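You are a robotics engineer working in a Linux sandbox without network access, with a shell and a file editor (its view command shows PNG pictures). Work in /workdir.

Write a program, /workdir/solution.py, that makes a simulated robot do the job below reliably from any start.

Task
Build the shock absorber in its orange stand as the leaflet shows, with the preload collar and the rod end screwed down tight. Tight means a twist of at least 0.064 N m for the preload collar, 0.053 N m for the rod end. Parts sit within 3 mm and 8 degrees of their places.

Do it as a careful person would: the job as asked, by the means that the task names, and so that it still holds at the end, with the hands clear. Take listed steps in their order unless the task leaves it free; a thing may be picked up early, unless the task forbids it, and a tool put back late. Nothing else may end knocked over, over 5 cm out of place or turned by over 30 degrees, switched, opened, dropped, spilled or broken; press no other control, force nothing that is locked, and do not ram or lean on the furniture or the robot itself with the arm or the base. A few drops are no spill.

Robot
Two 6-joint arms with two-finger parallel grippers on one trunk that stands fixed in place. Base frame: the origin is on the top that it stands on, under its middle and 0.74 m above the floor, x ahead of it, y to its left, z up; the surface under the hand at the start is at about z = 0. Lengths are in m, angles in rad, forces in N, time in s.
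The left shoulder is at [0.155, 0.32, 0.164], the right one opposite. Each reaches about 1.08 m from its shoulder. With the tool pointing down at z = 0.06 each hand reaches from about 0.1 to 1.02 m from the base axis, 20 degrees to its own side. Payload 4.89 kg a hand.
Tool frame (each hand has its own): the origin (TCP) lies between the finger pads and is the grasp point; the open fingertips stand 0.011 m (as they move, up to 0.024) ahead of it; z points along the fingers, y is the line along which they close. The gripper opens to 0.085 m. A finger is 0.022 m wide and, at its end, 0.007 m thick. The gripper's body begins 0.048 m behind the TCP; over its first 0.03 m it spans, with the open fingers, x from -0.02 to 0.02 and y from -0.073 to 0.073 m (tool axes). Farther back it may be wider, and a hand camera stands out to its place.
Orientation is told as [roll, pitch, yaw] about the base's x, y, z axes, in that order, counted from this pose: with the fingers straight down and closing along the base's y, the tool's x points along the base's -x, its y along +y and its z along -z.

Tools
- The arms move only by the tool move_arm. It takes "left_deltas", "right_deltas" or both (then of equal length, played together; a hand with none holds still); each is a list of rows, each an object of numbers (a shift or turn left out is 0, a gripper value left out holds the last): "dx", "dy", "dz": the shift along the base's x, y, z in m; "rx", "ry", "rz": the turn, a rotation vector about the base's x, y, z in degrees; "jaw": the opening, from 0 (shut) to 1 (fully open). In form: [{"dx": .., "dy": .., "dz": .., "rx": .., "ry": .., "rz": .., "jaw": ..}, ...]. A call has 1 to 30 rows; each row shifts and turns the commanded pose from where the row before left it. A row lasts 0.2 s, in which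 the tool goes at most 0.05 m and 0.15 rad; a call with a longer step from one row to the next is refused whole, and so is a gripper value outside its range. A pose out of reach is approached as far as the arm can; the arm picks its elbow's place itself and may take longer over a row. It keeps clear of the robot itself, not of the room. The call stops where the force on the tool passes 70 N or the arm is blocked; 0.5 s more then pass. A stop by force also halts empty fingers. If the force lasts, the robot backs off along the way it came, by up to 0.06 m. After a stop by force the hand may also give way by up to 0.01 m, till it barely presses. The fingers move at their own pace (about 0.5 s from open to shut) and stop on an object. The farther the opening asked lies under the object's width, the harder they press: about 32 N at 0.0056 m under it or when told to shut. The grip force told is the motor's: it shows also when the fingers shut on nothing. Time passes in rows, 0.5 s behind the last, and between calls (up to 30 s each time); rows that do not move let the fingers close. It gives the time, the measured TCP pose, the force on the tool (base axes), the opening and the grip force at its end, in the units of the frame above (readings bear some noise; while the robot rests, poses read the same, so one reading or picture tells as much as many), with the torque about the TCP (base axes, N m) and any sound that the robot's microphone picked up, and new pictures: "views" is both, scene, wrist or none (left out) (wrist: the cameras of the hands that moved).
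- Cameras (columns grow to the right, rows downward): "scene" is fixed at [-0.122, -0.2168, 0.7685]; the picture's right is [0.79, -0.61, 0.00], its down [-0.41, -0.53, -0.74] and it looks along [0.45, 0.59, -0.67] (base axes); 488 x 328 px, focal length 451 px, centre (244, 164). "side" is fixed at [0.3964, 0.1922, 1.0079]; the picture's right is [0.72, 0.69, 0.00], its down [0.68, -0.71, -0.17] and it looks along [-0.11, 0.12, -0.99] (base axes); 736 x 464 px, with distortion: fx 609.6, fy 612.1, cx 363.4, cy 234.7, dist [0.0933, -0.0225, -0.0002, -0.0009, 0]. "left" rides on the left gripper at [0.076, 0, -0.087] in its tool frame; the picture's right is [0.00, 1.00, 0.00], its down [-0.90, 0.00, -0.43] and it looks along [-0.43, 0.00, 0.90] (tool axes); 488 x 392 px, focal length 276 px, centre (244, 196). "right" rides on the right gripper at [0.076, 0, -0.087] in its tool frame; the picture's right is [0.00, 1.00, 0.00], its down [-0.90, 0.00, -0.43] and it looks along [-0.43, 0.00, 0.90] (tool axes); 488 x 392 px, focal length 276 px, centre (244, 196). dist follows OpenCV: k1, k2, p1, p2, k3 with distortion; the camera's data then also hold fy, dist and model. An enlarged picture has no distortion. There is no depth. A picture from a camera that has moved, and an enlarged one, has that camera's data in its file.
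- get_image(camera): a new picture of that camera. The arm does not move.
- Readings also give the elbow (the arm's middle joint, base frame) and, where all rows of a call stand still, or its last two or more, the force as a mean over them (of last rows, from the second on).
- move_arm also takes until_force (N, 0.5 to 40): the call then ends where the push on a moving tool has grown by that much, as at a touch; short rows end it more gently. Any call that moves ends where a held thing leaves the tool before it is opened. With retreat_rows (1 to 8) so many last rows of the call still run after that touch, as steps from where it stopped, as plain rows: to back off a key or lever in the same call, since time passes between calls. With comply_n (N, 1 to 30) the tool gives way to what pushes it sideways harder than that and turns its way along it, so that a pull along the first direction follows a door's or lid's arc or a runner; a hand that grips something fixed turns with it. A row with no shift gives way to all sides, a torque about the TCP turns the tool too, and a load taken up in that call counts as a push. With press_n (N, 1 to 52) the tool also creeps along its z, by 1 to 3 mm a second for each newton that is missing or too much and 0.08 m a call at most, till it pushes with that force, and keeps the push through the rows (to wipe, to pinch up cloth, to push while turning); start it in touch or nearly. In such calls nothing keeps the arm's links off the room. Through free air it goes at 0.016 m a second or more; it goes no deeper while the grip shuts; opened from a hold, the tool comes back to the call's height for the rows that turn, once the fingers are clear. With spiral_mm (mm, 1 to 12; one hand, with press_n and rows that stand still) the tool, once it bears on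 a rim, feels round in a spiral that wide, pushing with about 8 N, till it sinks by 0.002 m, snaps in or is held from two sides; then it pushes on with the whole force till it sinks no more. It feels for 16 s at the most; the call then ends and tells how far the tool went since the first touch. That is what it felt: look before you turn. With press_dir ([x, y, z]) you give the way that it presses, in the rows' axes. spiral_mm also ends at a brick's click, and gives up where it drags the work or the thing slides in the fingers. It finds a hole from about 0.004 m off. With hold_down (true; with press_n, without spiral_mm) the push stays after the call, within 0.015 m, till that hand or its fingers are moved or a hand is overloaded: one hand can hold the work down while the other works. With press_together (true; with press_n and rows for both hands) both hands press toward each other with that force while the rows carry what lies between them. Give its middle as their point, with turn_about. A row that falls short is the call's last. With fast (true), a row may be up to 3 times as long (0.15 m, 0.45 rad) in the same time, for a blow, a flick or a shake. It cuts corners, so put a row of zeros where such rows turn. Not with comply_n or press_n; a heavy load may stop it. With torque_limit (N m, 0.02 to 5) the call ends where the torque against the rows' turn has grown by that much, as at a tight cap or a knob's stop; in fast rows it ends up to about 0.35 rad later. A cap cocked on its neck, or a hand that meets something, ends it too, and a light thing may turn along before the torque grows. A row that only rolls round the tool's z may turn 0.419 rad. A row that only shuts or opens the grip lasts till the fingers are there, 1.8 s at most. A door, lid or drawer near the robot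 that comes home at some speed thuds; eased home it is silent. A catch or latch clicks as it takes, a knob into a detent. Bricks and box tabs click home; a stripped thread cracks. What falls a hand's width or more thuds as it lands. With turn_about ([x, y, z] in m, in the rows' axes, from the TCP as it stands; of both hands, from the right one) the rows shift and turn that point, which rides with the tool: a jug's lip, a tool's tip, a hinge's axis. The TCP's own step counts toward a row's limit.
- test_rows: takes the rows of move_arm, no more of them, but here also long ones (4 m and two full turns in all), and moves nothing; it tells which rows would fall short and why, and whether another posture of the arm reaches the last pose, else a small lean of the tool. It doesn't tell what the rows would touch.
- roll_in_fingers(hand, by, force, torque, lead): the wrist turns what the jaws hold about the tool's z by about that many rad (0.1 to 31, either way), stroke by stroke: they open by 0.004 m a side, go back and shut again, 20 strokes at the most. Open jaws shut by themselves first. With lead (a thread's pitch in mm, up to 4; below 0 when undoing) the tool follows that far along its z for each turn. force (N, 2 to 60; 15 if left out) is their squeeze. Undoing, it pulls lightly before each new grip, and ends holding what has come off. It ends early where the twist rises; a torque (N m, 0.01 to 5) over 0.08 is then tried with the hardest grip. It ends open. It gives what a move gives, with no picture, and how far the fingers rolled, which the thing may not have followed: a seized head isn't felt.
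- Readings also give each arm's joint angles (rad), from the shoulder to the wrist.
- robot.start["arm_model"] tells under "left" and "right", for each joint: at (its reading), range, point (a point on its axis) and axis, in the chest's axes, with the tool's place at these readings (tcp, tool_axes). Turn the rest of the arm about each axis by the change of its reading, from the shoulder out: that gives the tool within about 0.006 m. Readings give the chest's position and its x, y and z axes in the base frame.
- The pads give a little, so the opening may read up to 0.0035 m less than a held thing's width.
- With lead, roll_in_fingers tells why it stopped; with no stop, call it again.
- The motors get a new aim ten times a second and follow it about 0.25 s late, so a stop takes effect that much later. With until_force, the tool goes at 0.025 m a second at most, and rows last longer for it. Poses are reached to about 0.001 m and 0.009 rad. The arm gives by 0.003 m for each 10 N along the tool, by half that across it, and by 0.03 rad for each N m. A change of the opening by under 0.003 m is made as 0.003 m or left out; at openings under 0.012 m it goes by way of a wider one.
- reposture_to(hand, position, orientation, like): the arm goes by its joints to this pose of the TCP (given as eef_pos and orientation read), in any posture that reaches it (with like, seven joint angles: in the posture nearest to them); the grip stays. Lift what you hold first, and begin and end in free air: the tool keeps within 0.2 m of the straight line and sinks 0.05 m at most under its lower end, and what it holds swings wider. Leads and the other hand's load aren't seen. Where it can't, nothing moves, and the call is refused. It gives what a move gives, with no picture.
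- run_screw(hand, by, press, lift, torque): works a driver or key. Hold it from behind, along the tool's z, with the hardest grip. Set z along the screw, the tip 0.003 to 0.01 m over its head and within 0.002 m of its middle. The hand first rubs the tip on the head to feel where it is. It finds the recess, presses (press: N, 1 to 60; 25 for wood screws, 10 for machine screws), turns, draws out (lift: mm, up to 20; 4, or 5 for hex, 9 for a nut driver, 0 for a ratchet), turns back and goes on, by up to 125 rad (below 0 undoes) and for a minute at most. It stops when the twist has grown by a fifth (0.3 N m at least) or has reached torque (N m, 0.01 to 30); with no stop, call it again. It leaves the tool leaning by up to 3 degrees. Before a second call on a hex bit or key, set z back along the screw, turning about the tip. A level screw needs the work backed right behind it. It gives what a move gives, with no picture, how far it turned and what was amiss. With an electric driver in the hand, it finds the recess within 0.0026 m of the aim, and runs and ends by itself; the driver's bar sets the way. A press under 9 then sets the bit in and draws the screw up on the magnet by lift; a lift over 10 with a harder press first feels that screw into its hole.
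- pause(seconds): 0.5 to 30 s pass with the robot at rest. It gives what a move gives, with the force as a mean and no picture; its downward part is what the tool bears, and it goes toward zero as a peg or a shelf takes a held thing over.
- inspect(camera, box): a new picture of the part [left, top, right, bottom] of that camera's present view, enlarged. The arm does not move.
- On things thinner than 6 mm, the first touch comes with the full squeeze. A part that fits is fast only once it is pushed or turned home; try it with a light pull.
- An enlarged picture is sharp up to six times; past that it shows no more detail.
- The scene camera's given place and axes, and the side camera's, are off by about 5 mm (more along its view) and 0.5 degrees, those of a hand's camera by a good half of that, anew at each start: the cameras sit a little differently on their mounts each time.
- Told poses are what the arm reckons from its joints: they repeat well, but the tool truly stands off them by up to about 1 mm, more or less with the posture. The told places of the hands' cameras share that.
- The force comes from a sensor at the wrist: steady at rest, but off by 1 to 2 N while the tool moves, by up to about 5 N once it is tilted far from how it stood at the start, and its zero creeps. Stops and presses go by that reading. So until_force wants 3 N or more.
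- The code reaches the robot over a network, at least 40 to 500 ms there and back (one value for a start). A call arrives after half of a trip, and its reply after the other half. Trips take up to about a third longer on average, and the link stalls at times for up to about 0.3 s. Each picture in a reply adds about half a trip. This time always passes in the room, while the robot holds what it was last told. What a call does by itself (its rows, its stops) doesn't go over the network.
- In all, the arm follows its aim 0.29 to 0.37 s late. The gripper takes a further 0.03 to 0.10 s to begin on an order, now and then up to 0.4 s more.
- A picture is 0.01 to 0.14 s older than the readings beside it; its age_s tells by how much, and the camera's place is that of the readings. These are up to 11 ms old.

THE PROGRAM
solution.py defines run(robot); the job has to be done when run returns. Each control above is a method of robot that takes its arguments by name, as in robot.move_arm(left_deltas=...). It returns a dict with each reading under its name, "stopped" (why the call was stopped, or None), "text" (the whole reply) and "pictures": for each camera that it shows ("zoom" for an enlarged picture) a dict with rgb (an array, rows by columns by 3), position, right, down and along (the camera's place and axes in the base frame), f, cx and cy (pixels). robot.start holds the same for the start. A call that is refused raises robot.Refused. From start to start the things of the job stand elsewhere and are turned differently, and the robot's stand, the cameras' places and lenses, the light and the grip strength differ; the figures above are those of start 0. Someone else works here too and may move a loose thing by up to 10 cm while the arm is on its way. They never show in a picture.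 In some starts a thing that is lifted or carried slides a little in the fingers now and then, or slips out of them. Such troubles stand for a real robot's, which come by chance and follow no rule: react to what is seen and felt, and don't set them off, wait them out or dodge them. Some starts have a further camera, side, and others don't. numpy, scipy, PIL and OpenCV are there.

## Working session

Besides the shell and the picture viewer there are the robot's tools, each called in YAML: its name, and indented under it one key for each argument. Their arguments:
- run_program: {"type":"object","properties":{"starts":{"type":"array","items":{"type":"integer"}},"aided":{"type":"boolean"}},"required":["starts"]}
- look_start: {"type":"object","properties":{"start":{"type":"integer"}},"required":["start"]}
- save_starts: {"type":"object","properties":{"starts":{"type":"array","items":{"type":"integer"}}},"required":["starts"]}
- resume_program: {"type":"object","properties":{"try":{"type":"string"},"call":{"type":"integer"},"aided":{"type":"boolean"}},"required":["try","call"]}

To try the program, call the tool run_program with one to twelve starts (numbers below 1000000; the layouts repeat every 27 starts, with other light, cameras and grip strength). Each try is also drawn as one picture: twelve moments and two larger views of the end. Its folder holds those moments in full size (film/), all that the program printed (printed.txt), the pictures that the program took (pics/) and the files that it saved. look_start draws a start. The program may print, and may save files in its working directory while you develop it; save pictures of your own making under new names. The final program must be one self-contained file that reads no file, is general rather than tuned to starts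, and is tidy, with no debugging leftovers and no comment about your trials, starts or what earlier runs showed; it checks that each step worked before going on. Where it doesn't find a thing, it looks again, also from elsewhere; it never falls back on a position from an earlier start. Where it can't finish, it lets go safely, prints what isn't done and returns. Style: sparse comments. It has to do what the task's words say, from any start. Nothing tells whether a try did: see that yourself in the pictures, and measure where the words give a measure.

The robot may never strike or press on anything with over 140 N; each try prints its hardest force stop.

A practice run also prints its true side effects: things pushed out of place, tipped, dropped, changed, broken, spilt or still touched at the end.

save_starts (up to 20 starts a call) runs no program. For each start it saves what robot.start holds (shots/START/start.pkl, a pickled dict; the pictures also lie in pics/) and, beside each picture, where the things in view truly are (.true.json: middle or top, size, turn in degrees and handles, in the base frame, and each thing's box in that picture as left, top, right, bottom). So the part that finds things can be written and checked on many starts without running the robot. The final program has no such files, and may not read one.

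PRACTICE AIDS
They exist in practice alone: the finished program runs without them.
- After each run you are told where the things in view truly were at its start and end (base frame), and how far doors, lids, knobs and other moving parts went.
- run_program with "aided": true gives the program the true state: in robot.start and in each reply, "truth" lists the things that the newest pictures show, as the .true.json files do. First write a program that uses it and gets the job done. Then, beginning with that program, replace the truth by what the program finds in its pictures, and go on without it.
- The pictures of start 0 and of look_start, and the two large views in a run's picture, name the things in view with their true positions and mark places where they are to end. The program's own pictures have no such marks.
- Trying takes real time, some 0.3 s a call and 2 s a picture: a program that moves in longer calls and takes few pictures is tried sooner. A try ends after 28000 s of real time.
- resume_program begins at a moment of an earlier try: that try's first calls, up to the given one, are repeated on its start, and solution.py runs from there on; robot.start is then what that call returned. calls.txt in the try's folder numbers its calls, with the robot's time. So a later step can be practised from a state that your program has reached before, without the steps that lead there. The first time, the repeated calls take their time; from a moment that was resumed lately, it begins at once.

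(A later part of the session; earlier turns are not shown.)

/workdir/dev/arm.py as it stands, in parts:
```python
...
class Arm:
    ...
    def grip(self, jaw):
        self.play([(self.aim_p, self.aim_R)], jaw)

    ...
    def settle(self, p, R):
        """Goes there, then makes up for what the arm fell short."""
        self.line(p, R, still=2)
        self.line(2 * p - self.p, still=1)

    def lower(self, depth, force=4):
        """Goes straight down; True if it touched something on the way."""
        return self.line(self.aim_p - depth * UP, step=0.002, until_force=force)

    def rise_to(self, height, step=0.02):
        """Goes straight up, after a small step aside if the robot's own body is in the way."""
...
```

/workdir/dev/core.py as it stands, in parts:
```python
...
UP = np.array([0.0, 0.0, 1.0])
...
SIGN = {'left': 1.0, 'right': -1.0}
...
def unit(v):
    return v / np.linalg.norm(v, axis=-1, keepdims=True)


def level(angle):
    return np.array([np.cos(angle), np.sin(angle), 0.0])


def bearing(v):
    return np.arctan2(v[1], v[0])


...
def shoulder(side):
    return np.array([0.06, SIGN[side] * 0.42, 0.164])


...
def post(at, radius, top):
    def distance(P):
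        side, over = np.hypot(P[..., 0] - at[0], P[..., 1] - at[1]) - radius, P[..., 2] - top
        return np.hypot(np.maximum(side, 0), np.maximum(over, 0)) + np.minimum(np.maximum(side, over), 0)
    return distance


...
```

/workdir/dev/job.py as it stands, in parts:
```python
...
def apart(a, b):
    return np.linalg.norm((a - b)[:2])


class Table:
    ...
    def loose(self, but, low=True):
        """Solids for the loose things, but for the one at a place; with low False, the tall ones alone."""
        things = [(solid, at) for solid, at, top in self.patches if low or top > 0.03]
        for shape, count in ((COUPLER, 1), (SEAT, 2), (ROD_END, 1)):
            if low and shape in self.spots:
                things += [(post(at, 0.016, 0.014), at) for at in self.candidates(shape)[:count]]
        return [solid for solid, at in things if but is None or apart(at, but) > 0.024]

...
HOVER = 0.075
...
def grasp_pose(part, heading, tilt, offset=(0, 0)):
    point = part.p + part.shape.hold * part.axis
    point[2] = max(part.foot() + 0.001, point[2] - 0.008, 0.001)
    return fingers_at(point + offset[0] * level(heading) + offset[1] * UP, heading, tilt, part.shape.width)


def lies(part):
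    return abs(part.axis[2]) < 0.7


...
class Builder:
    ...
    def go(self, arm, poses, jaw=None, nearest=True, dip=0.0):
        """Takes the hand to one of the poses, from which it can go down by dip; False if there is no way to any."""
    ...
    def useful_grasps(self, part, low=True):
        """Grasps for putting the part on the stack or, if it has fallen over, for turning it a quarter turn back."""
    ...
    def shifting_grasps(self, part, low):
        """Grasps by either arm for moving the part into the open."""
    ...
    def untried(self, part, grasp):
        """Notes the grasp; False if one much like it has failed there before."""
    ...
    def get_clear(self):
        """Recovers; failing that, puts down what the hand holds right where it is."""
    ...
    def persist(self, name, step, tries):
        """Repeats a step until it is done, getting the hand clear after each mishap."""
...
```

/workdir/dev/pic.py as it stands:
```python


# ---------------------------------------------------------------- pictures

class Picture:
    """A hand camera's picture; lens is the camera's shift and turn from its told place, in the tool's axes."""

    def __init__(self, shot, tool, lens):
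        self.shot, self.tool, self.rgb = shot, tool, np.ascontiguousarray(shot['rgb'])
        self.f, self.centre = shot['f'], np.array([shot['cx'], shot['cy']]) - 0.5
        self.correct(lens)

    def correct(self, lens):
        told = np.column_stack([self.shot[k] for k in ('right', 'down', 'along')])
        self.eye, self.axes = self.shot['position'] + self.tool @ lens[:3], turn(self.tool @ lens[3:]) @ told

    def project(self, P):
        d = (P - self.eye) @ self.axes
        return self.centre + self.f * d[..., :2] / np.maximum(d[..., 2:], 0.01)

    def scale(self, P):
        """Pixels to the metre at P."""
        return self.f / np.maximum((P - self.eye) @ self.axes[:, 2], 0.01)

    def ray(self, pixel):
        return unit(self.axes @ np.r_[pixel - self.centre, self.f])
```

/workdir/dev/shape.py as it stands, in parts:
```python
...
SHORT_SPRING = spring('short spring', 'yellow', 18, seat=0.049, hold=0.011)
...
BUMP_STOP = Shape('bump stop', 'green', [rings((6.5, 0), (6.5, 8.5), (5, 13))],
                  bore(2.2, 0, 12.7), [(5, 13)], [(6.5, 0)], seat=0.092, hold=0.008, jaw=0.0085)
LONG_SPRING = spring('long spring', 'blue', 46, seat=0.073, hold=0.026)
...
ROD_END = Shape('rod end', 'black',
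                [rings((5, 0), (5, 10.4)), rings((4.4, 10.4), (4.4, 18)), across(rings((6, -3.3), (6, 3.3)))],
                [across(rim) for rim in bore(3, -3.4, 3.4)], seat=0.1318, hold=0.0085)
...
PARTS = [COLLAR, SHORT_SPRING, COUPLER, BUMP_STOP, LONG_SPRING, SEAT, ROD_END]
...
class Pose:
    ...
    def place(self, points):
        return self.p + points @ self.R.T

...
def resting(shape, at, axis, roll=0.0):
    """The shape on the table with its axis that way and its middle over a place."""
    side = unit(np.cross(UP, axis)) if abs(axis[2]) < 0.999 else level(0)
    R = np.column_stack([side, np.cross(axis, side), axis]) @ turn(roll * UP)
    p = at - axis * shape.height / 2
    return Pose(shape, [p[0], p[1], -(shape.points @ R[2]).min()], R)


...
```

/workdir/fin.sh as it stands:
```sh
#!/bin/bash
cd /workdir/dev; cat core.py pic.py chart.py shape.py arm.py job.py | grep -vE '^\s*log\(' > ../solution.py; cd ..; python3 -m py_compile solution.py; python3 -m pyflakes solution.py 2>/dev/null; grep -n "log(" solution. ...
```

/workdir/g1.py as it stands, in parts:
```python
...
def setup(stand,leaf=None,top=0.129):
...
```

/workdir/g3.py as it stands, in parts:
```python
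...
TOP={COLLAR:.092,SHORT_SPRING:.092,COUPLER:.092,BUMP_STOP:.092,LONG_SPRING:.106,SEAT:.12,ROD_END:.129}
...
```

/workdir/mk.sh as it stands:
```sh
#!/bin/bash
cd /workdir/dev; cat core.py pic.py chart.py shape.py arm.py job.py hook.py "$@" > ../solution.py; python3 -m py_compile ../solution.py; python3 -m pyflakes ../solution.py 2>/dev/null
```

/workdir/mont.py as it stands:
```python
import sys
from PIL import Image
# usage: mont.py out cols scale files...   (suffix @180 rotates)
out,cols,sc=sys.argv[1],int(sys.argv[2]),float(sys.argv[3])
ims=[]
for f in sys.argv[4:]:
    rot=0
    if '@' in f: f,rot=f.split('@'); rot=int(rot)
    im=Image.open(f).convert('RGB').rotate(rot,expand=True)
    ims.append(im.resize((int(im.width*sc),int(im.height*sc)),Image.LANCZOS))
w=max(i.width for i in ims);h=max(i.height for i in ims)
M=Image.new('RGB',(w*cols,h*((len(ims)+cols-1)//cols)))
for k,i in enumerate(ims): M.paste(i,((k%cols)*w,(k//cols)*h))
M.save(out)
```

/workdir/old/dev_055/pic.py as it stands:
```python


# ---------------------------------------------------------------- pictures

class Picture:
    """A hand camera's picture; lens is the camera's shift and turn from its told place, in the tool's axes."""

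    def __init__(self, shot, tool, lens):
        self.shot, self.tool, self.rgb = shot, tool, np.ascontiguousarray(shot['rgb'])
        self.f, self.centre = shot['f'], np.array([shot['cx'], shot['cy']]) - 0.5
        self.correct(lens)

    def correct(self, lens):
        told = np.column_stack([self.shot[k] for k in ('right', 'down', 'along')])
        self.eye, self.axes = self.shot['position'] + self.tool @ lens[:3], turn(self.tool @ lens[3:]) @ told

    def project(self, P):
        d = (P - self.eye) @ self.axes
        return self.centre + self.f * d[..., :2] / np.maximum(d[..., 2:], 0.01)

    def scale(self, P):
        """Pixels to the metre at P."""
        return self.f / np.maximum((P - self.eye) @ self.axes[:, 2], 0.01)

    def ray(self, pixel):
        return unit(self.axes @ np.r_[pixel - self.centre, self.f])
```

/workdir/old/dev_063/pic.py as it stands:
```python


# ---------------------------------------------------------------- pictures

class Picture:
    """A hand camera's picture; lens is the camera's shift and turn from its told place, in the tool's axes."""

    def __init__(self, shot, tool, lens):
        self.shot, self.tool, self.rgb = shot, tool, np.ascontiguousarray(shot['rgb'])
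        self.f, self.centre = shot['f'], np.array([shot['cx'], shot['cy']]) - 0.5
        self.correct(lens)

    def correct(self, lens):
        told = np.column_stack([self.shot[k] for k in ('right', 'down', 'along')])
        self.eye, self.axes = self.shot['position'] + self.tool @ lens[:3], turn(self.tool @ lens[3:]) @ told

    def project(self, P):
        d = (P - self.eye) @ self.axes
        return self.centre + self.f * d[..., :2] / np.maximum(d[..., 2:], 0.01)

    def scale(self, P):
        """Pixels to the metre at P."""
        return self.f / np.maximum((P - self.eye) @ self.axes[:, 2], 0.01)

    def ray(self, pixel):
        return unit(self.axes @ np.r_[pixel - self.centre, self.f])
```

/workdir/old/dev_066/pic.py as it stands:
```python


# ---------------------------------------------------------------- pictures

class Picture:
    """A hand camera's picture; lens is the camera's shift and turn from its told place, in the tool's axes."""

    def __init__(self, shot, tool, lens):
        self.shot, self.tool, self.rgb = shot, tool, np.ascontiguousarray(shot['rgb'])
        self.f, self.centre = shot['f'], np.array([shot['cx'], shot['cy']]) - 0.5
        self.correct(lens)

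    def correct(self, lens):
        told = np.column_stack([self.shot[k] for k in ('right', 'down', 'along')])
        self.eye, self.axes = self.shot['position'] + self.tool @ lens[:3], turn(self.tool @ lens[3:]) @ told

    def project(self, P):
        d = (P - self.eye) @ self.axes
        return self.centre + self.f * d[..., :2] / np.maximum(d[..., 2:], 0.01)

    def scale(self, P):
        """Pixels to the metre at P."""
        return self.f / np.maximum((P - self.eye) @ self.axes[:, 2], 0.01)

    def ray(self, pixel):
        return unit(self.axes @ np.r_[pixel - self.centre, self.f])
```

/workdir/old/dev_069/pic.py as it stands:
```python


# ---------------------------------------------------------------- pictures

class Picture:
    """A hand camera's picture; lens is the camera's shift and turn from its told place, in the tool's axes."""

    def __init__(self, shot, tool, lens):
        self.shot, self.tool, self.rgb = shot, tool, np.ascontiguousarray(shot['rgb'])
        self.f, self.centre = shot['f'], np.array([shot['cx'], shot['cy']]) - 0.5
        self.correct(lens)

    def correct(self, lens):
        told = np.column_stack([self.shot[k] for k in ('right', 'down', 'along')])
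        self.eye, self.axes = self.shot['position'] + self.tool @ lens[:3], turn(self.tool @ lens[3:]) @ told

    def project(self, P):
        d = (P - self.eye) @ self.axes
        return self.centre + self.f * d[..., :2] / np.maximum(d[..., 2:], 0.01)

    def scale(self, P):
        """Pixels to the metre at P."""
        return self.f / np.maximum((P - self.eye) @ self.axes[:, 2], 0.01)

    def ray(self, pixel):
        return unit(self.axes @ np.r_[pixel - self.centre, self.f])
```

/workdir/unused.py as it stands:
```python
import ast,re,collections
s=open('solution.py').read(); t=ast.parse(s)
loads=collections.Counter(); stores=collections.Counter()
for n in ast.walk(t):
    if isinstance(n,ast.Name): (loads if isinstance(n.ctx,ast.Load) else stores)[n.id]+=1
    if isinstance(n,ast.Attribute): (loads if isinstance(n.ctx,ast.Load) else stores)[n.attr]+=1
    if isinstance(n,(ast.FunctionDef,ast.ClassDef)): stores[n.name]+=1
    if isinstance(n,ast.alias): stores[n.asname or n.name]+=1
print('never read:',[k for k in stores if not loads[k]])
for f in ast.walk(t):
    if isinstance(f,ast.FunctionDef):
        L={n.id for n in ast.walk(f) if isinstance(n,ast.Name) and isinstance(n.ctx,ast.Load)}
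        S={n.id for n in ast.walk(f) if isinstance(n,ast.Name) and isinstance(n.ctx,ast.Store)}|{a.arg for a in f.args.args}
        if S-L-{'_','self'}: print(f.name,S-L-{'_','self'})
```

```bash
cd /workdir && cat > g4.py <<'E'
import os; os.environ['OMP_NUM_THREADS']='1'; os.environ['OPENBLAS_NUM_THREADS']='1'
from g3 import *
def sample2(seed,stand,kind):
    rng=np.random.default_rng(seed)
    shape=PARTS[rng.integers(7)]
    b=setup(stand,top=TOP[shape])
    lying=shape is ROD_END or (shape in (LONG_SPRING,BUMP_STOP) and rng.random()<.7) or (shape is SHORT_SPRING and rng.random()<.3)
    axis=unit(level(rng.uniform(0,7))-.085*UP*(shape is ROD_END)) if lying else UP
    gap=rng.choice([0.001,0.01,0.02])
    st=np.r_[stand,0]
    if kind=='shoulder':
        c=shoulder('left')*[1,1,0]; a=bearing(st-c)+rng.uniform(-1.2,1.2); solid=post(c,.075,1); start=c; d=level(a)
    elif kind=='leaflet':
        solid=b.table.fixed[0]; start=st+[.35,rng.uniform(-.15,.15),0]; d=level(np.pi); a=0
    for r in np.arange(0,.3,.001):
        part=resting(shape,start+r*d,axis)
        if solid(part.place(shape.points)).min()>gap: return b,part,gap,a
def one(a):
    b,part,gap,an=sample2(*a)
    g=next(iter(b.shifting_grasps(part,True)),None)
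    return a,part.shape.name,lies(part),gap,an,g and (g.arm.side,round(np.degrees(g.tilt)),g.offset)
if __name__=='__main__':
    jobs=[(s,st,k) for st in ((.25,.32),(.3,.22)) for k in ('shoulder','leaflet') for s in range(45)]
    with mp.Pool() as p: out=p.map(one,jobs,2)
    pickle.dump(out,open('cover2.pkl','wb'))
    for key in sorted({(o[0][1:],o[3]) for o in out}):
        sel=[o for o in out if (o[0][1:],o[3])==key]
        print(key,sum(not o[5] for o in sel),'of',len(sel),[o[1][:7]+'/L'*int(o[2]) for o in sel if not o[5]])
E
timeout 570 python3 g4.py
```

```text
(((0.25, 0.32), 'leaflet'), np.float64(0.001)) 0 of 14 []
(((0.25, 0.32), 'leaflet'), np.float64(0.01)) 0 of 14 []
(((0.25, 0.32), 'leaflet'), np.float64(0.02)) 0 of 17 []
(((0.25, 0.32), 'shoulder'), np.float64(0.001)) 1 of 14 ['spring ']
(((0.25, 0.32), 'shoulder'), np.float64(0.01)) 0 of 14 []
(((0.25, 0.32), 'shoulder'), np.float64(0.02)) 0 of 17 []
(((0.3, 0.22), 'leaflet'), np.float64(0.001)) 0 of 14 []
(((0.3, 0.22), 'leaflet'), np.float64(0.01)) 0 of 14 []
(((0.3, 0.22), 'leaflet'), np.float64(0.02)) 0 of 17 []
(((0.3, 0.22), 'shoulder'), np.float64(0.001)) 0 of 14 []
(((0.3, 0.22), 'shoulder'), np.float64(0.01)) 0 of 14 []
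(((0.3, 0.22), 'shoulder'), np.float64(0.02)) 0 of 17 []
```

```bash
cd /workdir && cat > dev/e32.py <<'E'
def experiment(robot):
    b=Builder(robot); b.persist('stand', b.prepare, 3)
    b.table.patches=[p for p in b.table.patches]
    rng=np.random.default_rng(int(abs(robot.start['right_eef_pos'][0])*1e4))
    st=b.table.stand.p; c=min((shoulder(s)*[1,1,0] for s in SIGN), key=lambda c: apart(c, st)); solid=post(c,.075,1)
    for gap in (0.001,0.001,0.001,0.001,0.01,0.01,0.01,0.01,0.02,0.02,0.02):
        for _ in range(50):
            shape=PARTS[rng.integers(7)]
            lying=shape is ROD_END or (shape in (LONG_SPRING,BUMP_STOP) and rng.random()<.7) or (shape is SHORT_SPRING and rng.random()<.3)
            axis=unit(level(rng.uniform(0,7))-.085*UP*(shape is ROD_END)) if lying else UP
            a=bearing(st-c)+rng.uniform(-1.2,1.2)
            for r in np.arange(0,.3,.001):
                part=resting(shape,c+r*level(a),axis)
                if solid(part.place(shape.points)).min()>gap: break
            if min(s(part.middle) for s in b.table.loose(None))>.04: break
        b.tried=[]; n=0; res=None; t0=time.process_time(); n0=REC.n
        try:
            for grasp in chain(b.useful_grasps(part), b.shifting_grasps(part, True)):
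                p, R = grasp_pose(part, grasp.heading, grasp.tilt, grasp.offset)
                if b.untried(part, grasp):
                    n+=1
                    if b.go(grasp.arm, [(p + HOVER * UP, R)], grasp.jaw, dip=HOVER):
                        arm=grasp.arm; res=(arm.side,np.degrees(grasp[1:3]).round(),grasp.offset)
                        arm.settle(p+.016*UP,R); res+=(arm.lower(.016),); arm.grip(shape.width); arm.rise_to(arm.aim_p[2]+HOVER); break
        except Trouble as e:
            res=(res,str(e)[:80]); b.get_clear()
        print(gap,shape.name,lying,'at %.0f'%np.degrees(a),'tries',n,res,'cpu %.0f'%(time.process_time()-t0))
E
./mk.sh e32.py; echo ok
```

```text
ok
```

run_program:
  starts: [160,161,164]
  aided: true

```text
start 160: the program ran to its end; ended at 296 s after 230 calls; force stops 0; side effects: none; picture: runs/073_start160/film.png
truly, at the start (base frame, m): short spring middle [0.247, 0.095, 0.009], turned 138.0 degrees; spring coupler middle [0.345, 0.5, 0.007], turned 137.0 degrees; bump stop middle [0.378, 0.283, 0.007], turned -165.0 degrees; long spring middle [0.164, 0.303, 0.023], turned -164.0 degrees; spring seat middle [0.308, 0.091, 0.006], turned 70.0 degrees; preload collar middle [0.418, 0.469, 0.006], turned 68.0 degrees; rod end middle [0.423, 0.215, 0.005], turned 146.0 degrees; gearbox cover middle [0.325, -0.078, 0.016], turned -87.0 degrees; skate bearing middle [0.226, -0.038, 0.017], turned -90.0 degrees; peg stand middle [0.31, 0.18, 0.009], turned -90.0 degrees; skate bearing middle [0.226, -0.08, 0.017], turned -90.0 degrees; skate bearing middle [0.184, -0.038, 0.017], turned -90.0 degrees; skate bearing middle [0.226, -0.122, 0.017], turned -90.0 degrees; skate bearing middle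 [0.184, -0.08, 0.017], turned -90.0 degrees; bearing rack middle [0.205, -0.08, 0.009], turned -90.0 degrees; shock body middle [0.25, 0.37, 0.075], turned -90.0 degrees
truly, at the end (base frame, m): short spring middle [0.247, 0.095, 0.009], turned 138.0 degrees; spring coupler middle [0.345, 0.5, 0.007], turned 137.0 degrees; bump stop middle [0.378, 0.283, 0.007], turned -165.0 degrees; long spring middle [0.164, 0.303, 0.023], turned -164.0 degrees; spring seat middle [0.308, 0.091, 0.006], turned 70.0 degrees; preload collar middle [0.418, 0.469, 0.006], turned 68.0 degrees; rod end middle [0.423, 0.215, 0.005], turned 146.0 degrees; shock body middle [0.25, 0.37, 0.075], turned -90.0 degrees; peg stand middle [0.31, 0.18, 0.009], turned -90.0 degrees; leaflet middle [0.559, 0.466, 0.133], turned -91.0 degrees; skate bearing middle [0.184, -0.038, 0.017], turned -90.0 degrees; skate bearing middle [0.226, -0.038, 0.017], turned -90.0 degrees
0.001 spring seat False at -25 tries 9 None cpu 24
0.001 spring seat False at 13 tries 9 None cpu 20
0.001 rod end True at -34 tries 15 None cpu 15
0.001 long spring True at 8 tries 1 (('left', array([199.,  56.]), (-0.006, 0)), 'the left arm was stopped: out of reach') cpu 1
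0.01 preload collar False at -51 tries 1 (('right', array([-50., -25.]), (0, 0)), 'the right arm was stopped: out of reach') cpu 1
0.01 rod end True at -73 tries 16 None cpu 14
0.01 preload collar False at -22 tries 8 None cpu 26
0.01 preload collar False at -46 tries 28 None cpu 27
0.02 spring seat False at -18 tries 4 ('right', array([-30., -12.]), (0.006, 0), False) cpu 3
0.02 rod end True at -25 tries 43 None cpu 16
0.02 rod end True at -21 tries 31 None cpu 14
calls 230 t 257.7 cpu 167

start 161: the program ran to its end; ended at 362 s after 393 calls; force stops 0; side effects: none; picture: runs/073_start161/film.png
truly, at the start (base frame, m): short spring middle [0.416, 0.28, 0.009], turned -141.0 degrees; spring coupler middle [0.3, 0.242, 0.007], turned -29.0 degrees; bump stop middle [0.338, 0.504, 0.007], turned 25.0 degrees; long spring middle [0.24, 0.285, 0.023], turned -2.0 degrees; spring seat middle [0.317, 0.075, 0.006], turned -82.0 degrees; preload collar middle [0.389, 0.348, 0.006], turned -102.0 degrees; rod end middle [0.325, 0.435, 0.005], turned 11.0 degrees; peg stand middle [0.36, 0.13, 0.009], turned -90.0 degrees; gearbox cover middle [0.375, -0.128, 0.016], turned -87.0 degrees; skate bearing middle [0.276, -0.088, 0.017], turned -90.0 degrees; skate bearing middle [0.234, -0.088, 0.017], turned -90.0 degrees; skate bearing middle [0.276, -0.13, 0.017], turned -90.0 degrees; shock body middle [0.3, 0.32, 0.075], turned -90.0 degrees; skate bearing middle [0.234, -0.13, 0.017], turned -90.0 degrees; bearing rack middle [0.255, -0.13, 0.009], turned -90.0 degrees; skate bearing middle [0.276, -0.172, 0.017], turned -90.0 degrees
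truly, at the end (base frame, m): short spring middle [0.416, 0.28, 0.009], turned -141.0 degrees; spring coupler middle [0.3, 0.242, 0.007], turned -29.0 degrees; bump stop middle [0.338, 0.504, 0.007], turned 25.0 degrees; long spring middle [0.24, 0.285, 0.023], turned -2.0 degrees; spring seat middle [0.317, 0.075, 0.006], turned -82.0 degrees; preload collar middle [0.389, 0.348, 0.006], turned -102.0 degrees; rod end middle [0.325, 0.435, 0.005], turned 11.0 degrees; shock body middle [0.3, 0.32, 0.075], turned -90.0 degrees; leaflet middle [0.581, 0.435, 0.133], turned -91.0 degrees; peg stand middle [0.36, 0.13, 0.009], turned -90.0 degrees
0.001 bump stop True at -49 tries 1 (('right', array([130.,  56.]), (-0.006, 0)), 'the right arm was stopped: out of reach') cpu 1
0.001 rod end True at 12 tries 8 None cpu 12
0.001 bump stop False at -88 tries 2 None cpu 23
0.001 short spring True at -1 tries 21 None cpu 14
0.01 rod end True at -56 tries 39 (('left', array([120.,  56.]), (-0.006, 0)), 'the left arm was stopped: out of reach') cpu 7
0.01 spring seat False at -54 tries 67 None cpu 45
0.01 spring seat False at -66 tries 66 None cpu 43
0.01 bump stop False at 19 tries 17 None cpu 25
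0.02 long spring True at 10 tries 5 ('right', array([170.,  38.]), (-0.006, 0), False) cpu 2
0.02 short spring False at -67 tries 53 ('left', array([110.,  47.]), (-0.006, 0), False) cpu 15
0.02 preload collar False at 23 tries 28 ('left', array([-150.,   56.]), (-0.006, 0), False) cpu 9
calls 393 t 362.2 cpu 201

start 164: the program ran to its end; ended at 470 s after 403 calls; force stops 0; side effects: none; picture: runs/073_start164/film.png
truly, at the start (base frame, m): short spring middle [0.412, -0.295, 0.009], turned -180.0 degrees; spring coupler middle [0.21, -0.1, 0.007], turned 160.0 degrees; bump stop middle [0.243, -0.208, 0.007], turned 27.0 degrees; long spring middle [0.261, 0.084, 0.023], turned 160.0 degrees; spring seat middle [0.094, -0.065, 0.006], turned 105.0 degrees; preload collar middle [0.358, -0.157, 0.006], turned -23.0 degrees; rod end middle [0.306, -0.282, 0.005], turned -32.0 degrees; leaflet middle [0.595, -0.08, 0.133], turned -98.0 degrees; shock body middle [0.3, -0.13, 0.075], turned -90.0 degrees; leaflet middle [0.619, -0.82, 0.133], turned -90.0 degrees; gearbox cover middle [0.375, -0.578, 0.016], turned -87.0 degrees; peg stand middle [0.36, -0.32, 0.009], turned -90.0 degrees; skate bearing middle [0.276, -0.622, 0.017], turned -90.0 degrees; skate bearing middle [0.276, -0.58, 0.017], turned -90.0 degrees; skate bearing middle [0.276, -0.538, 0.017], turned -90.0 degrees; bearing rack middle [0.255, -0.58, 0.009], turned -90.0 degrees
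truly, at the end (base frame, m): short spring middle [0.412, -0.295, 0.009], turned -180.0 degrees; spring coupler middle [0.21, -0.1, 0.007], turned 160.0 degrees; bump stop middle [0.243, -0.208, 0.007], turned 27.0 degrees; long spring middle [0.261, 0.084, 0.023], turned 160.0 degrees; spring seat middle [0.094, -0.065, 0.006], turned 105.0 degrees; preload collar middle [0.358, -0.157, 0.006], turned -23.0 degrees; rod end middle [0.306, -0.282, 0.005], turned -32.0 degrees; shock body middle [0.3, -0.13, 0.075], turned -90.0 degrees; skate bearing middle [0.234, -0.538, 0.017], turned -90.0 degrees; peg stand middle [0.36, -0.32, 0.009], turned -90.0 degrees; skate bearing middle [0.276, -0.538, 0.017], turned -90.0 degrees; skate bearing middle [0.234, -0.58, 0.017], turned -90.0 degrees; bearing rack middle [0.255, -0.58, 0.009], turned -90.0 degrees; skate bearing middle [0.276, -0.58, 0.017], turned -90.0 degrees; skate bearing middle [0.234, -0.622, 0.017], turned -90.0 degrees; skate bearing middle [0.276, -0.622, 0.017], turned -90.0 degrees
0.001 preload collar False at 47 tries 2 (('left', array([-140.,   38.]), (-0.006, 0)), 'the left arm was stopped: out of reach') cpu 3
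0.001 preload collar False at 3 tries 31 None cpu 25
0.001 preload collar False at -9 tries 22 None cpu 24
0.001 long spring True at 42 tries 44 None cpu 17
0.01 bump stop True at -7 tries 27 None cpu 15
0.01 preload collar False at 34 tries 65 (('right', array([-140.,   56.]), (-0.006, 0)), 'the right arm was stopped: out of reach') cpu 24
0.01 bump stop False at 4 tries 41 None cpu 36
0.01 short spring True at -9 tries 44 None cpu 24
0.02 short spring False at 33 tries 15 (('left', array([-160.,   47.]), (0, 0)), 'the left arm was stopped: out of reach') cpu 6
0.02 rod end True at 39 tries 10 (('right', array([210.,  56.]), (-0.006, 0)), 'the right arm was stopped: out of reach') cpu 2
0.02 spring seat False at 90 tries 19 ('right', array([-100.,   56.]), (0, 0), False) cpu 8
calls 403 t 470.3 cpu 189
```

```bash
cd /workdir && ./fin.sh; python3 unused.py; mkdir -p old/dev_074 && cp dev/{core,pic,chart,shape,arm,job,hook}.py old/dev_074/ && cp solution.py old/dev_074/solution_final.py; diff old/dev_069/solution_final.py solution.py; md5sum solution.py
```

```text
 1604  9703 78261 solution.py
never read: ['run', '__init__', '_']
1166,1167c1166,1170
<     def free_grasps(self, arm, part, low, tilts, offsets=((0, 0),), cramped=False):
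<         """The grasps that touch nothing else, the easiest first, for setting the part down as it was."""
---
>     def free_grasps(self, arm, part, low, tilts, offsets=((0, 0),), slack=0.0):
>         """The grasps that touch nothing else, the easiest first, for setting the part down as it was.
> 
>         slack is how much of the safety margins a cramped place may use up.
>         """
1169c1172
<         ways = [(heading, shape.width) for heading in (np.r_[HEADINGS, HEADINGS + rad(5)] if cramped else HEADINGS)]
---
>         ways = [(heading, shape.width) for heading in (np.r_[HEADINGS, HEADINGS + rad(5)] if slack else HEADINGS)]
1173c1176
<             ways += [(h, 2 * np.abs(spokes @ level(h + np.pi / 2)).max()) for h in HEADINGS if cramped]
---
>             ways += [(h, 2 * np.abs(spokes @ level(h + np.pi / 2)).max()) for h in HEADINGS if slack]
1180c1183
<                 if room > -0.002 * cramped:
---
>                 if room > -slack:
1204,1205c1207,1209
<                  (slanted + upright, [(0, 0)] + shifted, True), (slanted + upright, raised[:1], True),
<                  ([0, 6, -6, 12, -12], raised, True)]
---
>                  (slanted + upright, [(0, 0)] + shifted, 0.002), (slanted + upright, raised[:1], 0.002),
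>                  ([0, 6, -6, 12, -12], raised, 0.002)]
>         tiers += [(upright + slanted, [(0, 0)] + shifted + raised[:1], slack) for slack in (0.0035, 0.005)]
66e63db33902a306396620db5df030ed  solution.py
```

run_program:
  starts: [172,173,174,175,176,177,178,179,180,181,182,183]

```text
start 172: the program ran to its end; ended at 722 s after 366 calls; force stops 0; side effects: none; picture: runs/074_start172/film.png
truly, at the start (base frame, m): short spring middle [0.149, 0.066, 0.009], turned -27.0 degrees; spring coupler middle [0.413, 0.206, 0.007], turned 133.0 degrees; bump stop middle [0.385, 0.102, 0.007], turned -18.0 degrees; long spring middle [0.32, 0.253, 0.023], turned 123.0 degrees; spring seat middle [0.17, 0.148, 0.006], turned -174.0 degrees; preload collar middle [0.246, 0.198, 0.006], turned -141.0 degrees; rod end middle [0.177, 0.265, 0.005], turned 15.0 degrees; shock body middle [0.3, 0.17, 0.075], turned -90.0 degrees; peg stand middle [0.36, -0.02, 0.009], turned -90.0 degrees; leaflet middle [0.613, 0.253, 0.133], turned -85.0 degrees; skate bearing middle [0.276, -0.238, 0.017], turned -90.0 degrees
truly, at the end (base frame, m): short spring middle [0.3, 0.17, 0.058], turned -62.0 degrees; spring coupler middle [0.3, 0.17, 0.07], turned 78.0 degrees; bump stop middle [0.3, 0.17, 0.099], turned -4.0 degrees; long spring middle [0.3, 0.17, 0.096], turned 167.0 degrees; spring seat middle [0.3, 0.17, 0.121], turned 178.0 degrees; preload collar middle [0.3, 0.17, 0.046], turned 122.0 degrees; rod end middle [0.3, 0.17, 0.141], turned -89.0 degrees
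The shock absorber is built.

start 173: the program ran to its end; ended at 803 s after 418 calls; force stops 0; side effects: none; picture: runs/074_start173/film.png
truly, at the start (base frame, m): short spring middle [0.227, 0.273, 0.009], turned -97.0 degrees; spring coupler middle [0.26, 0.135, 0.007], turned -51.0 degrees; bump stop middle [0.174, 0.345, 0.007], turned -81.0 degrees; long spring middle [0.415, 0.341, 0.023], turned 126.0 degrees; spring seat middle [0.262, 0.35, 0.006], turned -73.0 degrees; preload collar middle [0.441, 0.239, 0.006], turned -164.0 degrees; rod end middle [0.151, 0.196, 0.005], turned 10.0 degrees; peg stand middle [0.36, 0.08, 0.009], turned -90.0 degrees; shock body middle [0.3, 0.27, 0.075], turned -90.0 degrees; skate bearing middle [0.276, -0.138, 0.017], turned -90.0 degrees; gearbox cover middle [0.375, -0.178, 0.016], turned -87.0 degrees; skate bearing middle [0.234, -0.138, 0.017], turned -90.0 degrees; skate bearing middle [0.276, -0.18, 0.017], turned -90.0 degrees; skate bearing middle [0.234, -0.18, 0.017], turned -90.0 degrees; bearing rack middle [0.255, -0.18, 0.009], turned -90.0 degrees; skate bearing middle [0.276, -0.222, 0.017], turned -90.0 degrees
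truly, at the end (base frame, m): short spring middle [0.3, 0.27, 0.058], turned -43.0 degrees; spring coupler middle [0.3, 0.27, 0.07], turned 132.0 degrees; bump stop middle [0.3, 0.27, 0.099], turned -64.0 degrees; long spring middle [0.3, 0.27, 0.096], turned 130.0 degrees; spring seat middle [0.3, 0.27, 0.121], turned 30.0 degrees; preload collar middle [0.3, 0.27, 0.046], turned -151.0 degrees; rod end middle [0.3, 0.27, 0.141], turned 90.0 degrees
The shock absorber is built.

start 174: the program ran to its end; ended at 880 s after 490 calls; force stops 0; side effects: none; picture: runs/074_start174/film.png
truly, at the start (base frame, m): short spring middle [0.227, 0.208, 0.009], turned -21.0 degrees; spring coupler middle [0.379, 0.352, 0.007], turned -154.0 degrees; bump stop middle [0.226, 0.461, 0.007], turned 163.0 degrees; long spring middle [0.382, 0.401, 0.023], turned 82.0 degrees; spring seat middle [0.411, 0.234, 0.006], turned 78.0 degrees; preload collar middle [0.363, 0.175, 0.006], turned 114.0 degrees; rod end middle [0.349, -0.023, 0.005], turned 81.0 degrees; peg stand middle [0.36, 0.08, 0.009], turned -90.0 degrees; shock body middle [0.3, 0.27, 0.075], turned -90.0 degrees; leaflet middle [0.593, 0.409, 0.133], turned -91.0 degrees; skate bearing middle [0.276, -0.138, 0.017], turned -90.0 degrees; gearbox cover middle [0.375, -0.178, 0.016], turned -87.0 degrees; skate bearing middle [0.234, -0.138, 0.017], turned -90.0 degrees; skate bearing middle [0.276, -0.18, 0.017], turned -90.0 degrees; skate bearing middle [0.234, -0.18, 0.017], turned -90.0 degrees; bearing rack middle [0.255, -0.18, 0.009], turned -90.0 degrees
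truly, at the end (base frame, m): short spring middle [0.3, 0.27, 0.058], turned 133.0 degrees; spring coupler middle [0.3, 0.27, 0.07], turned -143.0 degrees; bump stop middle [0.3, 0.27, 0.099], turned 152.0 degrees; long spring middle [0.3, 0.27, 0.096], turned 102.0 degrees; spring seat middle [0.3, 0.27, 0.121], turned 82.0 degrees; preload collar middle [0.3, 0.27, 0.046], turned 102.0 degrees; rod end middle [0.3, 0.27, 0.141], turned -90.0 degrees
The shock absorber is built.

start 175: the program ran to its end; ended at 811 s after 403 calls; force stops 0; side effects: none; picture: runs/074_start175/film.png
truly, at the start (base frame, m): short spring middle [0.088, -0.049, 0.009], turned -168.0 degrees; spring coupler middle [0.246, 0.141, 0.007], turned -67.0 degrees; bump stop middle [0.348, -0.028, 0.007], turned -76.0 degrees; long spring middle [0.137, 0.079, 0.023], turned -168.0 degrees; spring seat middle [0.165, 0.218, 0.006], turned -135.0 degrees; preload collar middle [0.37, 0.253, 0.006], turned 168.0 degrees; rod end middle [0.239, 0.262, 0.01], turned 20.0 degrees; peg stand middle [0.31, 0.03, 0.009], turned -90.0 degrees; shock body middle [0.25, 0.22, 0.075], turned -90.0 degrees; leaflet middle [0.526, 0.393, 0.133], turned -88.0 degrees
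truly, at the end (base frame, m): short spring middle [0.25, 0.22, 0.058], turned -145.0 degrees; spring coupler middle [0.25, 0.22, 0.07], turned -55.0 degrees; bump stop middle [0.25, 0.22, 0.099], turned -112.0 degrees; long spring middle [0.25, 0.22, 0.096], turned 125.0 degrees; spring seat middle [0.25, 0.22, 0.121], turned 67.0 degrees; preload collar middle [0.25, 0.22, 0.046], turned 31.0 degrees; rod end middle [0.25, 0.22, 0.141], turned 90.0 degrees
The shock absorber is built.

start 176: the program ran to its end; ended at 884 s after 412 calls; force stops 0; side effects: none; picture: runs/074_start176/film.png
truly, at the start (base frame, m): short spring middle [0.402, -0.402, 0.009], turned 79.0 degrees; spring coupler middle [0.356, -0.1, 0.007], turned 110.0 degrees; bump stop middle [0.263, -0.165, 0.007], turned -80.0 degrees; long spring middle [0.101, -0.186, 0.023], turned -158.0 degrees; spring seat middle [0.343, 0.091, 0.006], turned 137.0 degrees; preload collar middle [0.158, -0.031, 0.006], turned -155.0 degrees; rod end middle [0.241, -0.132, 0.005], turned 86.0 degrees; leaflet middle [0.569, -0.139, 0.133], turned -106.0 degrees; gearbox cover middle [0.375, -0.578, 0.016], turned -87.0 degrees; shock body middle [0.3, -0.13, 0.075], turned -90.0 degrees; leaflet middle [0.619, -0.82, 0.133], turned -90.0 degrees; skate bearing middle [0.276, -0.538, 0.017], turned -90.0 degrees; skate bearing middle [0.276, -0.58, 0.017], turned -90.0 degrees; skate bearing middle [0.276, -0.622, 0.017], turned -90.0 degrees
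truly, at the end (base frame, m): short spring middle [0.3, -0.13, 0.058], turned -122.0 degrees; spring coupler middle [0.3, -0.129, 0.07], turned 99.0 degrees; bump stop middle [0.3, -0.13, 0.099], turned -33.0 degrees; long spring middle [0.3, -0.13, 0.096], turned -159.0 degrees; spring seat middle [0.3, -0.129, 0.121], turned 144.0 degrees; preload collar middle [0.3, -0.13, 0.046], turned -149.0 degrees; rod end middle [0.3, -0.13, 0.141], turned -90.0 degrees
The shock absorber is built.

start 177: the program ran to its end; ended at 1056 s after 508 calls; force stops 0; side effects: none; picture: runs/074_start177/film.png
truly, at the start (base frame, m): short spring middle [0.373, 0.183, 0.009], turned 115.0 degrees; spring coupler middle [0.203, 0.414, 0.007], turned 5.0 degrees; bump stop middle [0.165, 0.25, 0.007], turned 80.0 degrees; long spring middle [0.422, 0.457, 0.023], turned 160.0 degrees; spring seat middle [0.332, 0.262, 0.006], turned -39.0 degrees; preload collar middle [0.255, 0.476, 0.006], turned 28.0 degrees; rod end middle [0.278, 0.058, 0.005], turned 3.0 degrees; leaflet middle [0.561, 0.386, 0.133], turned -91.0 degrees; peg stand middle [0.31, 0.13, 0.009], turned -90.0 degrees; gearbox cover middle [0.325, -0.128, 0.016], turned -87.0 degrees; skate bearing middle [0.226, -0.088, 0.017], turned -90.0 degrees; skate bearing middle [0.226, -0.13, 0.017], turned -90.0 degrees; shock body middle [0.25, 0.32, 0.075], turned -90.0 degrees
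truly, at the end (base frame, m): short spring middle [0.25, 0.32, 0.058], turned 11.0 degrees; spring coupler middle [0.25, 0.321, 0.07], turned -40.0 degrees; bump stop middle [0.25, 0.32, 0.099], turned 58.0 degrees; long spring middle [0.249, 0.321, 0.096], turned -145.0 degrees; spring seat middle [0.25, 0.32, 0.121], turned -56.0 degrees; preload collar middle [0.25, 0.32, 0.046], turned 40.0 degrees; rod end middle [0.25, 0.32, 0.141], turned -90.0 degrees
The shock absorber is built.

start 178: the program ran to its end; ended at 923 s after 433 calls; force stops 0; side effects: none; picture: runs/074_start178/film.png
truly, at the start (base frame, m): short spring middle [0.233, 0.209, 0.009], turned -142.0 degrees; spring coupler middle [0.171, 0.176, 0.007], turned -15.0 degrees; bump stop middle [0.117, 0.158, 0.007], turned -30.0 degrees; long spring middle [0.215, 0.262, 0.023], turned 73.0 degrees; spring seat middle [0.208, 0.434, 0.006], turned 71.0 degrees; preload collar middle [0.297, 0.454, 0.006], turned 152.0 degrees; rod end middle [0.312, 0.374, 0.005], turned 78.0 degrees; leaflet middle [0.54, 0.431, 0.133], turned -94.0 degrees; gearbox cover middle [0.325, -0.128, 0.016], turned -87.0 degrees; peg stand middle [0.31, 0.13, 0.009], turned -90.0 degrees; shock body middle [0.25, 0.32, 0.075], turned -90.0 degrees; bearing rack middle [0.205, -0.13, 0.009], turned -90.0 degrees
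truly, at the end (base frame, m): short spring middle [0.25, 0.32, 0.058], turned -169.0 degrees; spring coupler middle [0.25, 0.32, 0.07], turned 33.0 degrees; bump stop middle [0.25, 0.32, 0.099], turned -94.0 degrees; long spring middle [0.249, 0.32, 0.096], turned 64.0 degrees; spring seat middle [0.25, 0.32, 0.121], turned 53.0 degrees; preload collar middle [0.25, 0.32, 0.046], turned 165.0 degrees; rod end middle [0.25, 0.32, 0.141], turned 90.0 degrees
spring coupler: the fingers did not close on it
The shock absorber is built.

start 179: the program ran to its end; ended at 775 s after 436 calls; force stops 0; side effects: none; picture: runs/074_start179/film.png
truly, at the start (base frame, m): short spring middle [0.108, 0.139, 0.009], turned -93.0 degrees; spring coupler middle [0.355, 0.477, 0.007], turned 9.0 degrees; bump stop middle [0.29, 0.344, 0.007], turned -129.0 degrees; long spring middle [0.238, 0.379, 0.023], turned -126.0 degrees; spring seat middle [0.28, 0.195, 0.006], turned -103.0 degrees; preload collar middle [0.354, 0.348, 0.006], turned 24.0 degrees; rod end middle [0.201, 0.105, 0.005], turned 149.0 degrees; leaflet middle [0.547, 0.45, 0.133], turned -91.0 degrees; peg stand middle [0.31, 0.13, 0.009], turned -90.0 degrees; gearbox cover middle [0.325, -0.128, 0.016], turned -87.0 degrees; skate bearing middle [0.226, -0.088, 0.017], turned -90.0 degrees; skate bearing middle [0.226, -0.13, 0.017], turned -90.0 degrees; skate bearing middle [0.184, -0.088, 0.017], turned -90.0 degrees; shock body middle [0.25, 0.32, 0.075], turned -90.0 degrees; bearing rack middle [0.205, -0.13, 0.009], turned -90.0 degrees; skate bearing middle [0.184, -0.13, 0.017], turned -90.0 degrees
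truly, at the end (base frame, m): short spring middle [0.25, 0.32, 0.058], turned -170.0 degrees; spring coupler middle [0.25, 0.32, 0.07], turned 42.0 degrees; bump stop middle [0.25, 0.32, 0.099], turned -155.0 degrees; long spring middle [0.25, 0.32, 0.096], turned -142.0 degrees; spring seat middle [0.25, 0.32, 0.121], turned -130.0 degrees; preload collar middle [0.25, 0.32, 0.046], turned 32.0 degrees; rod end middle [0.25, 0.32, 0.141], turned 90.0 degrees
The shock absorber is built.

start 180: the program ran to its end; ended at 847 s after 424 calls; force stops 0; side effects: none; picture: runs/074_start180/film.png
truly, at the start (base frame, m): short spring middle [0.194, 0.008, 0.009], turned 167.0 degrees; spring coupler middle [0.198, -0.14, 0.007], turned -76.0 degrees; bump stop middle [0.33, 0.047, 0.007], turned -139.0 degrees; long spring middle [0.451, -0.238, 0.023], turned -110.0 degrees; spring seat middle [0.335, -0.404, 0.006], turned -38.0 degrees; preload collar middle [0.281, -0.256, 0.006], turned 68.0 degrees; rod end middle [0.393, -0.149, 0.005], turned 29.0 degrees; leaflet middle [0.618, 0.044, 0.133], turned -93.0 degrees; gearbox cover middle [0.375, -0.578, 0.016], turned -87.0 degrees; shock body middle [0.3, -0.13, 0.075], turned -90.0 degrees; leaflet middle [0.619, -0.82, 0.133], turned -90.0 degrees; skate bearing middle [0.276, -0.538, 0.017], turned -90.0 degrees; skate bearing middle [0.276, -0.58, 0.017], turned -90.0 degrees; peg stand middle [0.36, -0.32, 0.009], turned -90.0 degrees; skate bearing middle [0.276, -0.622, 0.017], turned -90.0 degrees
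truly, at the end (base frame, m): short spring middle [0.301, -0.13, 0.058], turned 73.0 degrees; spring coupler middle [0.3, -0.13, 0.07], turned -58.0 degrees; bump stop middle [0.3, -0.13, 0.099], turned -150.0 degrees; long spring middle [0.3, -0.129, 0.096], turned -32.0 degrees; spring seat middle [0.3, -0.13, 0.121], turned -129.0 degrees; preload collar middle [0.3, -0.13, 0.046], turned 30.0 degrees; rod end middle [0.3, -0.13, 0.141], turned -90.0 degrees
short spring: it slipped out of the fingers
short spring: the fingers did not close on it
rod end: it slipped out of the fingers
The shock absorber is built.

start 181: the program ran to its end; ended at 942 s after 482 calls; force stops 0; side effects: none; picture: runs/074_start181/film.png
truly, at the start (base frame, m): short spring middle [0.385, 0.329, 0.009], turned 66.0 degrees; spring coupler middle [0.206, 0.142, 0.007], turned 5.0 degrees; bump stop middle [0.363, -0.022, 0.007], turned 153.0 degrees; long spring middle [0.308, 0.347, 0.023], turned -80.0 degrees; spring seat middle [0.247, 0.262, 0.006], turned 104.0 degrees; preload collar middle [0.351, 0.227, 0.006], turned -93.0 degrees; rod end middle [0.338, 0.436, 0.005], turned -149.0 degrees; peg stand middle [0.36, 0.08, 0.009], turned -90.0 degrees; shock body middle [0.3, 0.27, 0.075], turned -90.0 degrees; skate bearing middle [0.276, -0.138, 0.017], turned -90.0 degrees; gearbox cover middle [0.375, -0.178, 0.016], turned -87.0 degrees; skate bearing middle [0.234, -0.138, 0.017], turned -90.0 degrees; skate bearing middle [0.276, -0.18, 0.017], turned -90.0 degrees; skate bearing middle [0.234, -0.18, 0.017], turned -90.0 degrees; bearing rack middle [0.255, -0.18, 0.009], turned -90.0 degrees; skate bearing middle [0.276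, -0.222, 0.017], turned -90.0 degrees
truly, at the end (base frame, m): short spring middle [0.299, 0.27, 0.058], turned 69.0 degrees; spring coupler middle [0.3, 0.27, 0.07], turned -61.0 degrees; bump stop middle [0.3, 0.27, 0.099], turned 68.0 degrees; long spring middle [0.299, 0.27, 0.096], turned -116.0 degrees; spring seat middle [0.3, 0.27, 0.121], turned -124.0 degrees; preload collar middle [0.3, 0.27, 0.046], turned -110.0 degrees; rod end middle [0.3, 0.27, 0.141], turned 90.0 degrees
stand: there is no room to work round the stand
short spring: the fingers did not close on it
The shock absorber is built.

start 182: the program ran to its end; ended at 1017 s after 553 calls; force stops 0; side effects: none; picture: runs/074_start182/film.png
truly, at the start (base frame, m): short spring middle [0.206, 0.444, 0.009], turned 43.0 degrees; spring coupler middle [0.291, 0.389, 0.007], turned 24.0 degrees; bump stop middle [0.234, 0.388, 0.007], turned -69.0 degrees; long spring middle [0.394, 0.417, 0.023], turned -71.0 degrees; spring seat middle [0.324, 0.204, 0.006], turned -118.0 degrees; preload collar middle [0.359, 0.295, 0.006], turned 113.0 degrees; rod end middle [0.259, 0.071, 0.005], turned -125.0 degrees; peg stand middle [0.31, 0.13, 0.009], turned -90.0 degrees; gearbox cover middle [0.325, -0.128, 0.016], turned -87.0 degrees; leaflet middle [0.548, 0.412, 0.133], turned -90.0 degrees; shock body middle [0.25, 0.32, 0.075], turned -90.0 degrees
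truly, at the end (base frame, m): short spring middle [0.25, 0.32, 0.058], turned 38.0 degrees; spring coupler middle [0.25, 0.32, 0.07], turned 9.0 degrees; bump stop middle [0.25, 0.32, 0.099], turned 143.0 degrees; long spring middle [0.25, 0.32, 0.096], turned -48.0 degrees; spring seat middle [0.25, 0.32, 0.121], turned -145.0 degrees; preload collar middle [0.25, 0.32, 0.046], turned -98.0 degrees; rod end middle [0.25, 0.32, 0.141], turned 90.0 degrees
preload collar: it slipped out of the fingers
bump stop: the fingers did not close on it
The shock absorber is built.

start 183: the program ran to its end; ended at 678 s after 366 calls; force stops 0; side effects: none; picture: runs/074_start183/film.png
truly, at the start (base frame, m): short spring middle [0.326, -0.264, 0.009], turned 126.0 degrees; spring coupler middle [0.428, 0.03, 0.007], turned -120.0 degrees; bump stop middle [0.387, -0.052, 0.007], turned 80.0 degrees; long spring middle [0.277, 0.071, 0.023], turned 88.0 degrees; spring seat middle [0.185, -0.109, 0.006], turned -75.0 degrees; preload collar middle [0.272, -0.281, 0.006], turned -83.0 degrees; rod end middle [0.355, -0.175, 0.005], turned -13.0 degrees; shock body middle [0.3, -0.13, 0.075], turned -90.0 degrees; leaflet middle [0.607, -0.011, 0.133], turned -95.0 degrees; gearbox cover middle [0.375, -0.578, 0.016], turned -87.0 degrees; peg stand middle [0.36, -0.32, 0.009], turned -90.0 degrees; leaflet middle [0.619, -0.82, 0.133], turned -90.0 degrees
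truly, at the end (base frame, m): short spring middle [0.3, -0.13, 0.058], turned 15.0 degrees; spring coupler middle [0.3, -0.13, 0.07], turned -111.0 degrees; bump stop middle [0.3, -0.13, 0.099], turned 69.0 degrees; long spring middle [0.3, -0.13, 0.096], turned 69.0 degrees; spring seat middle [0.3, -0.13, 0.121], turned -66.0 degrees; preload collar middle [0.3, -0.13, 0.046], turned -135.0 degrees; rod end middle [0.3, -0.13, 0.141], turned -90.0 degrees
The shock absorber is built.
```

```bash
cd /workdir && ls runs/074_start181/pics/*png | head -16 | tr '\n' ' '; python3 mont.py m.png 4 0.66 $(ls runs/074_start181/pics/*png | grep -v "000_" | head -12)
```

```text
runs/074_start181/pics/000_left.png runs/074_start181/pics/000_right.png runs/074_start181/pics/000_scene.png runs/074_start181/pics/000_side.png runs/074_start181/pics/007_right.png runs/074_start181/pics/008_zoom.png runs/074_start181/pics/012_right.png runs/074_start181/pics/016_right.png runs/074_start181/pics/019_right.png runs/074_start181/pics/024_right.png runs/074_start181/pics/030_right.png runs/074_start181/pics/031_zoom.png runs/074_start181/pics/034_right.png runs/074_start181/pics/038_right.png runs/074_start181/pics/041_right.png runs/074_start181/pics/045_right.png 
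```

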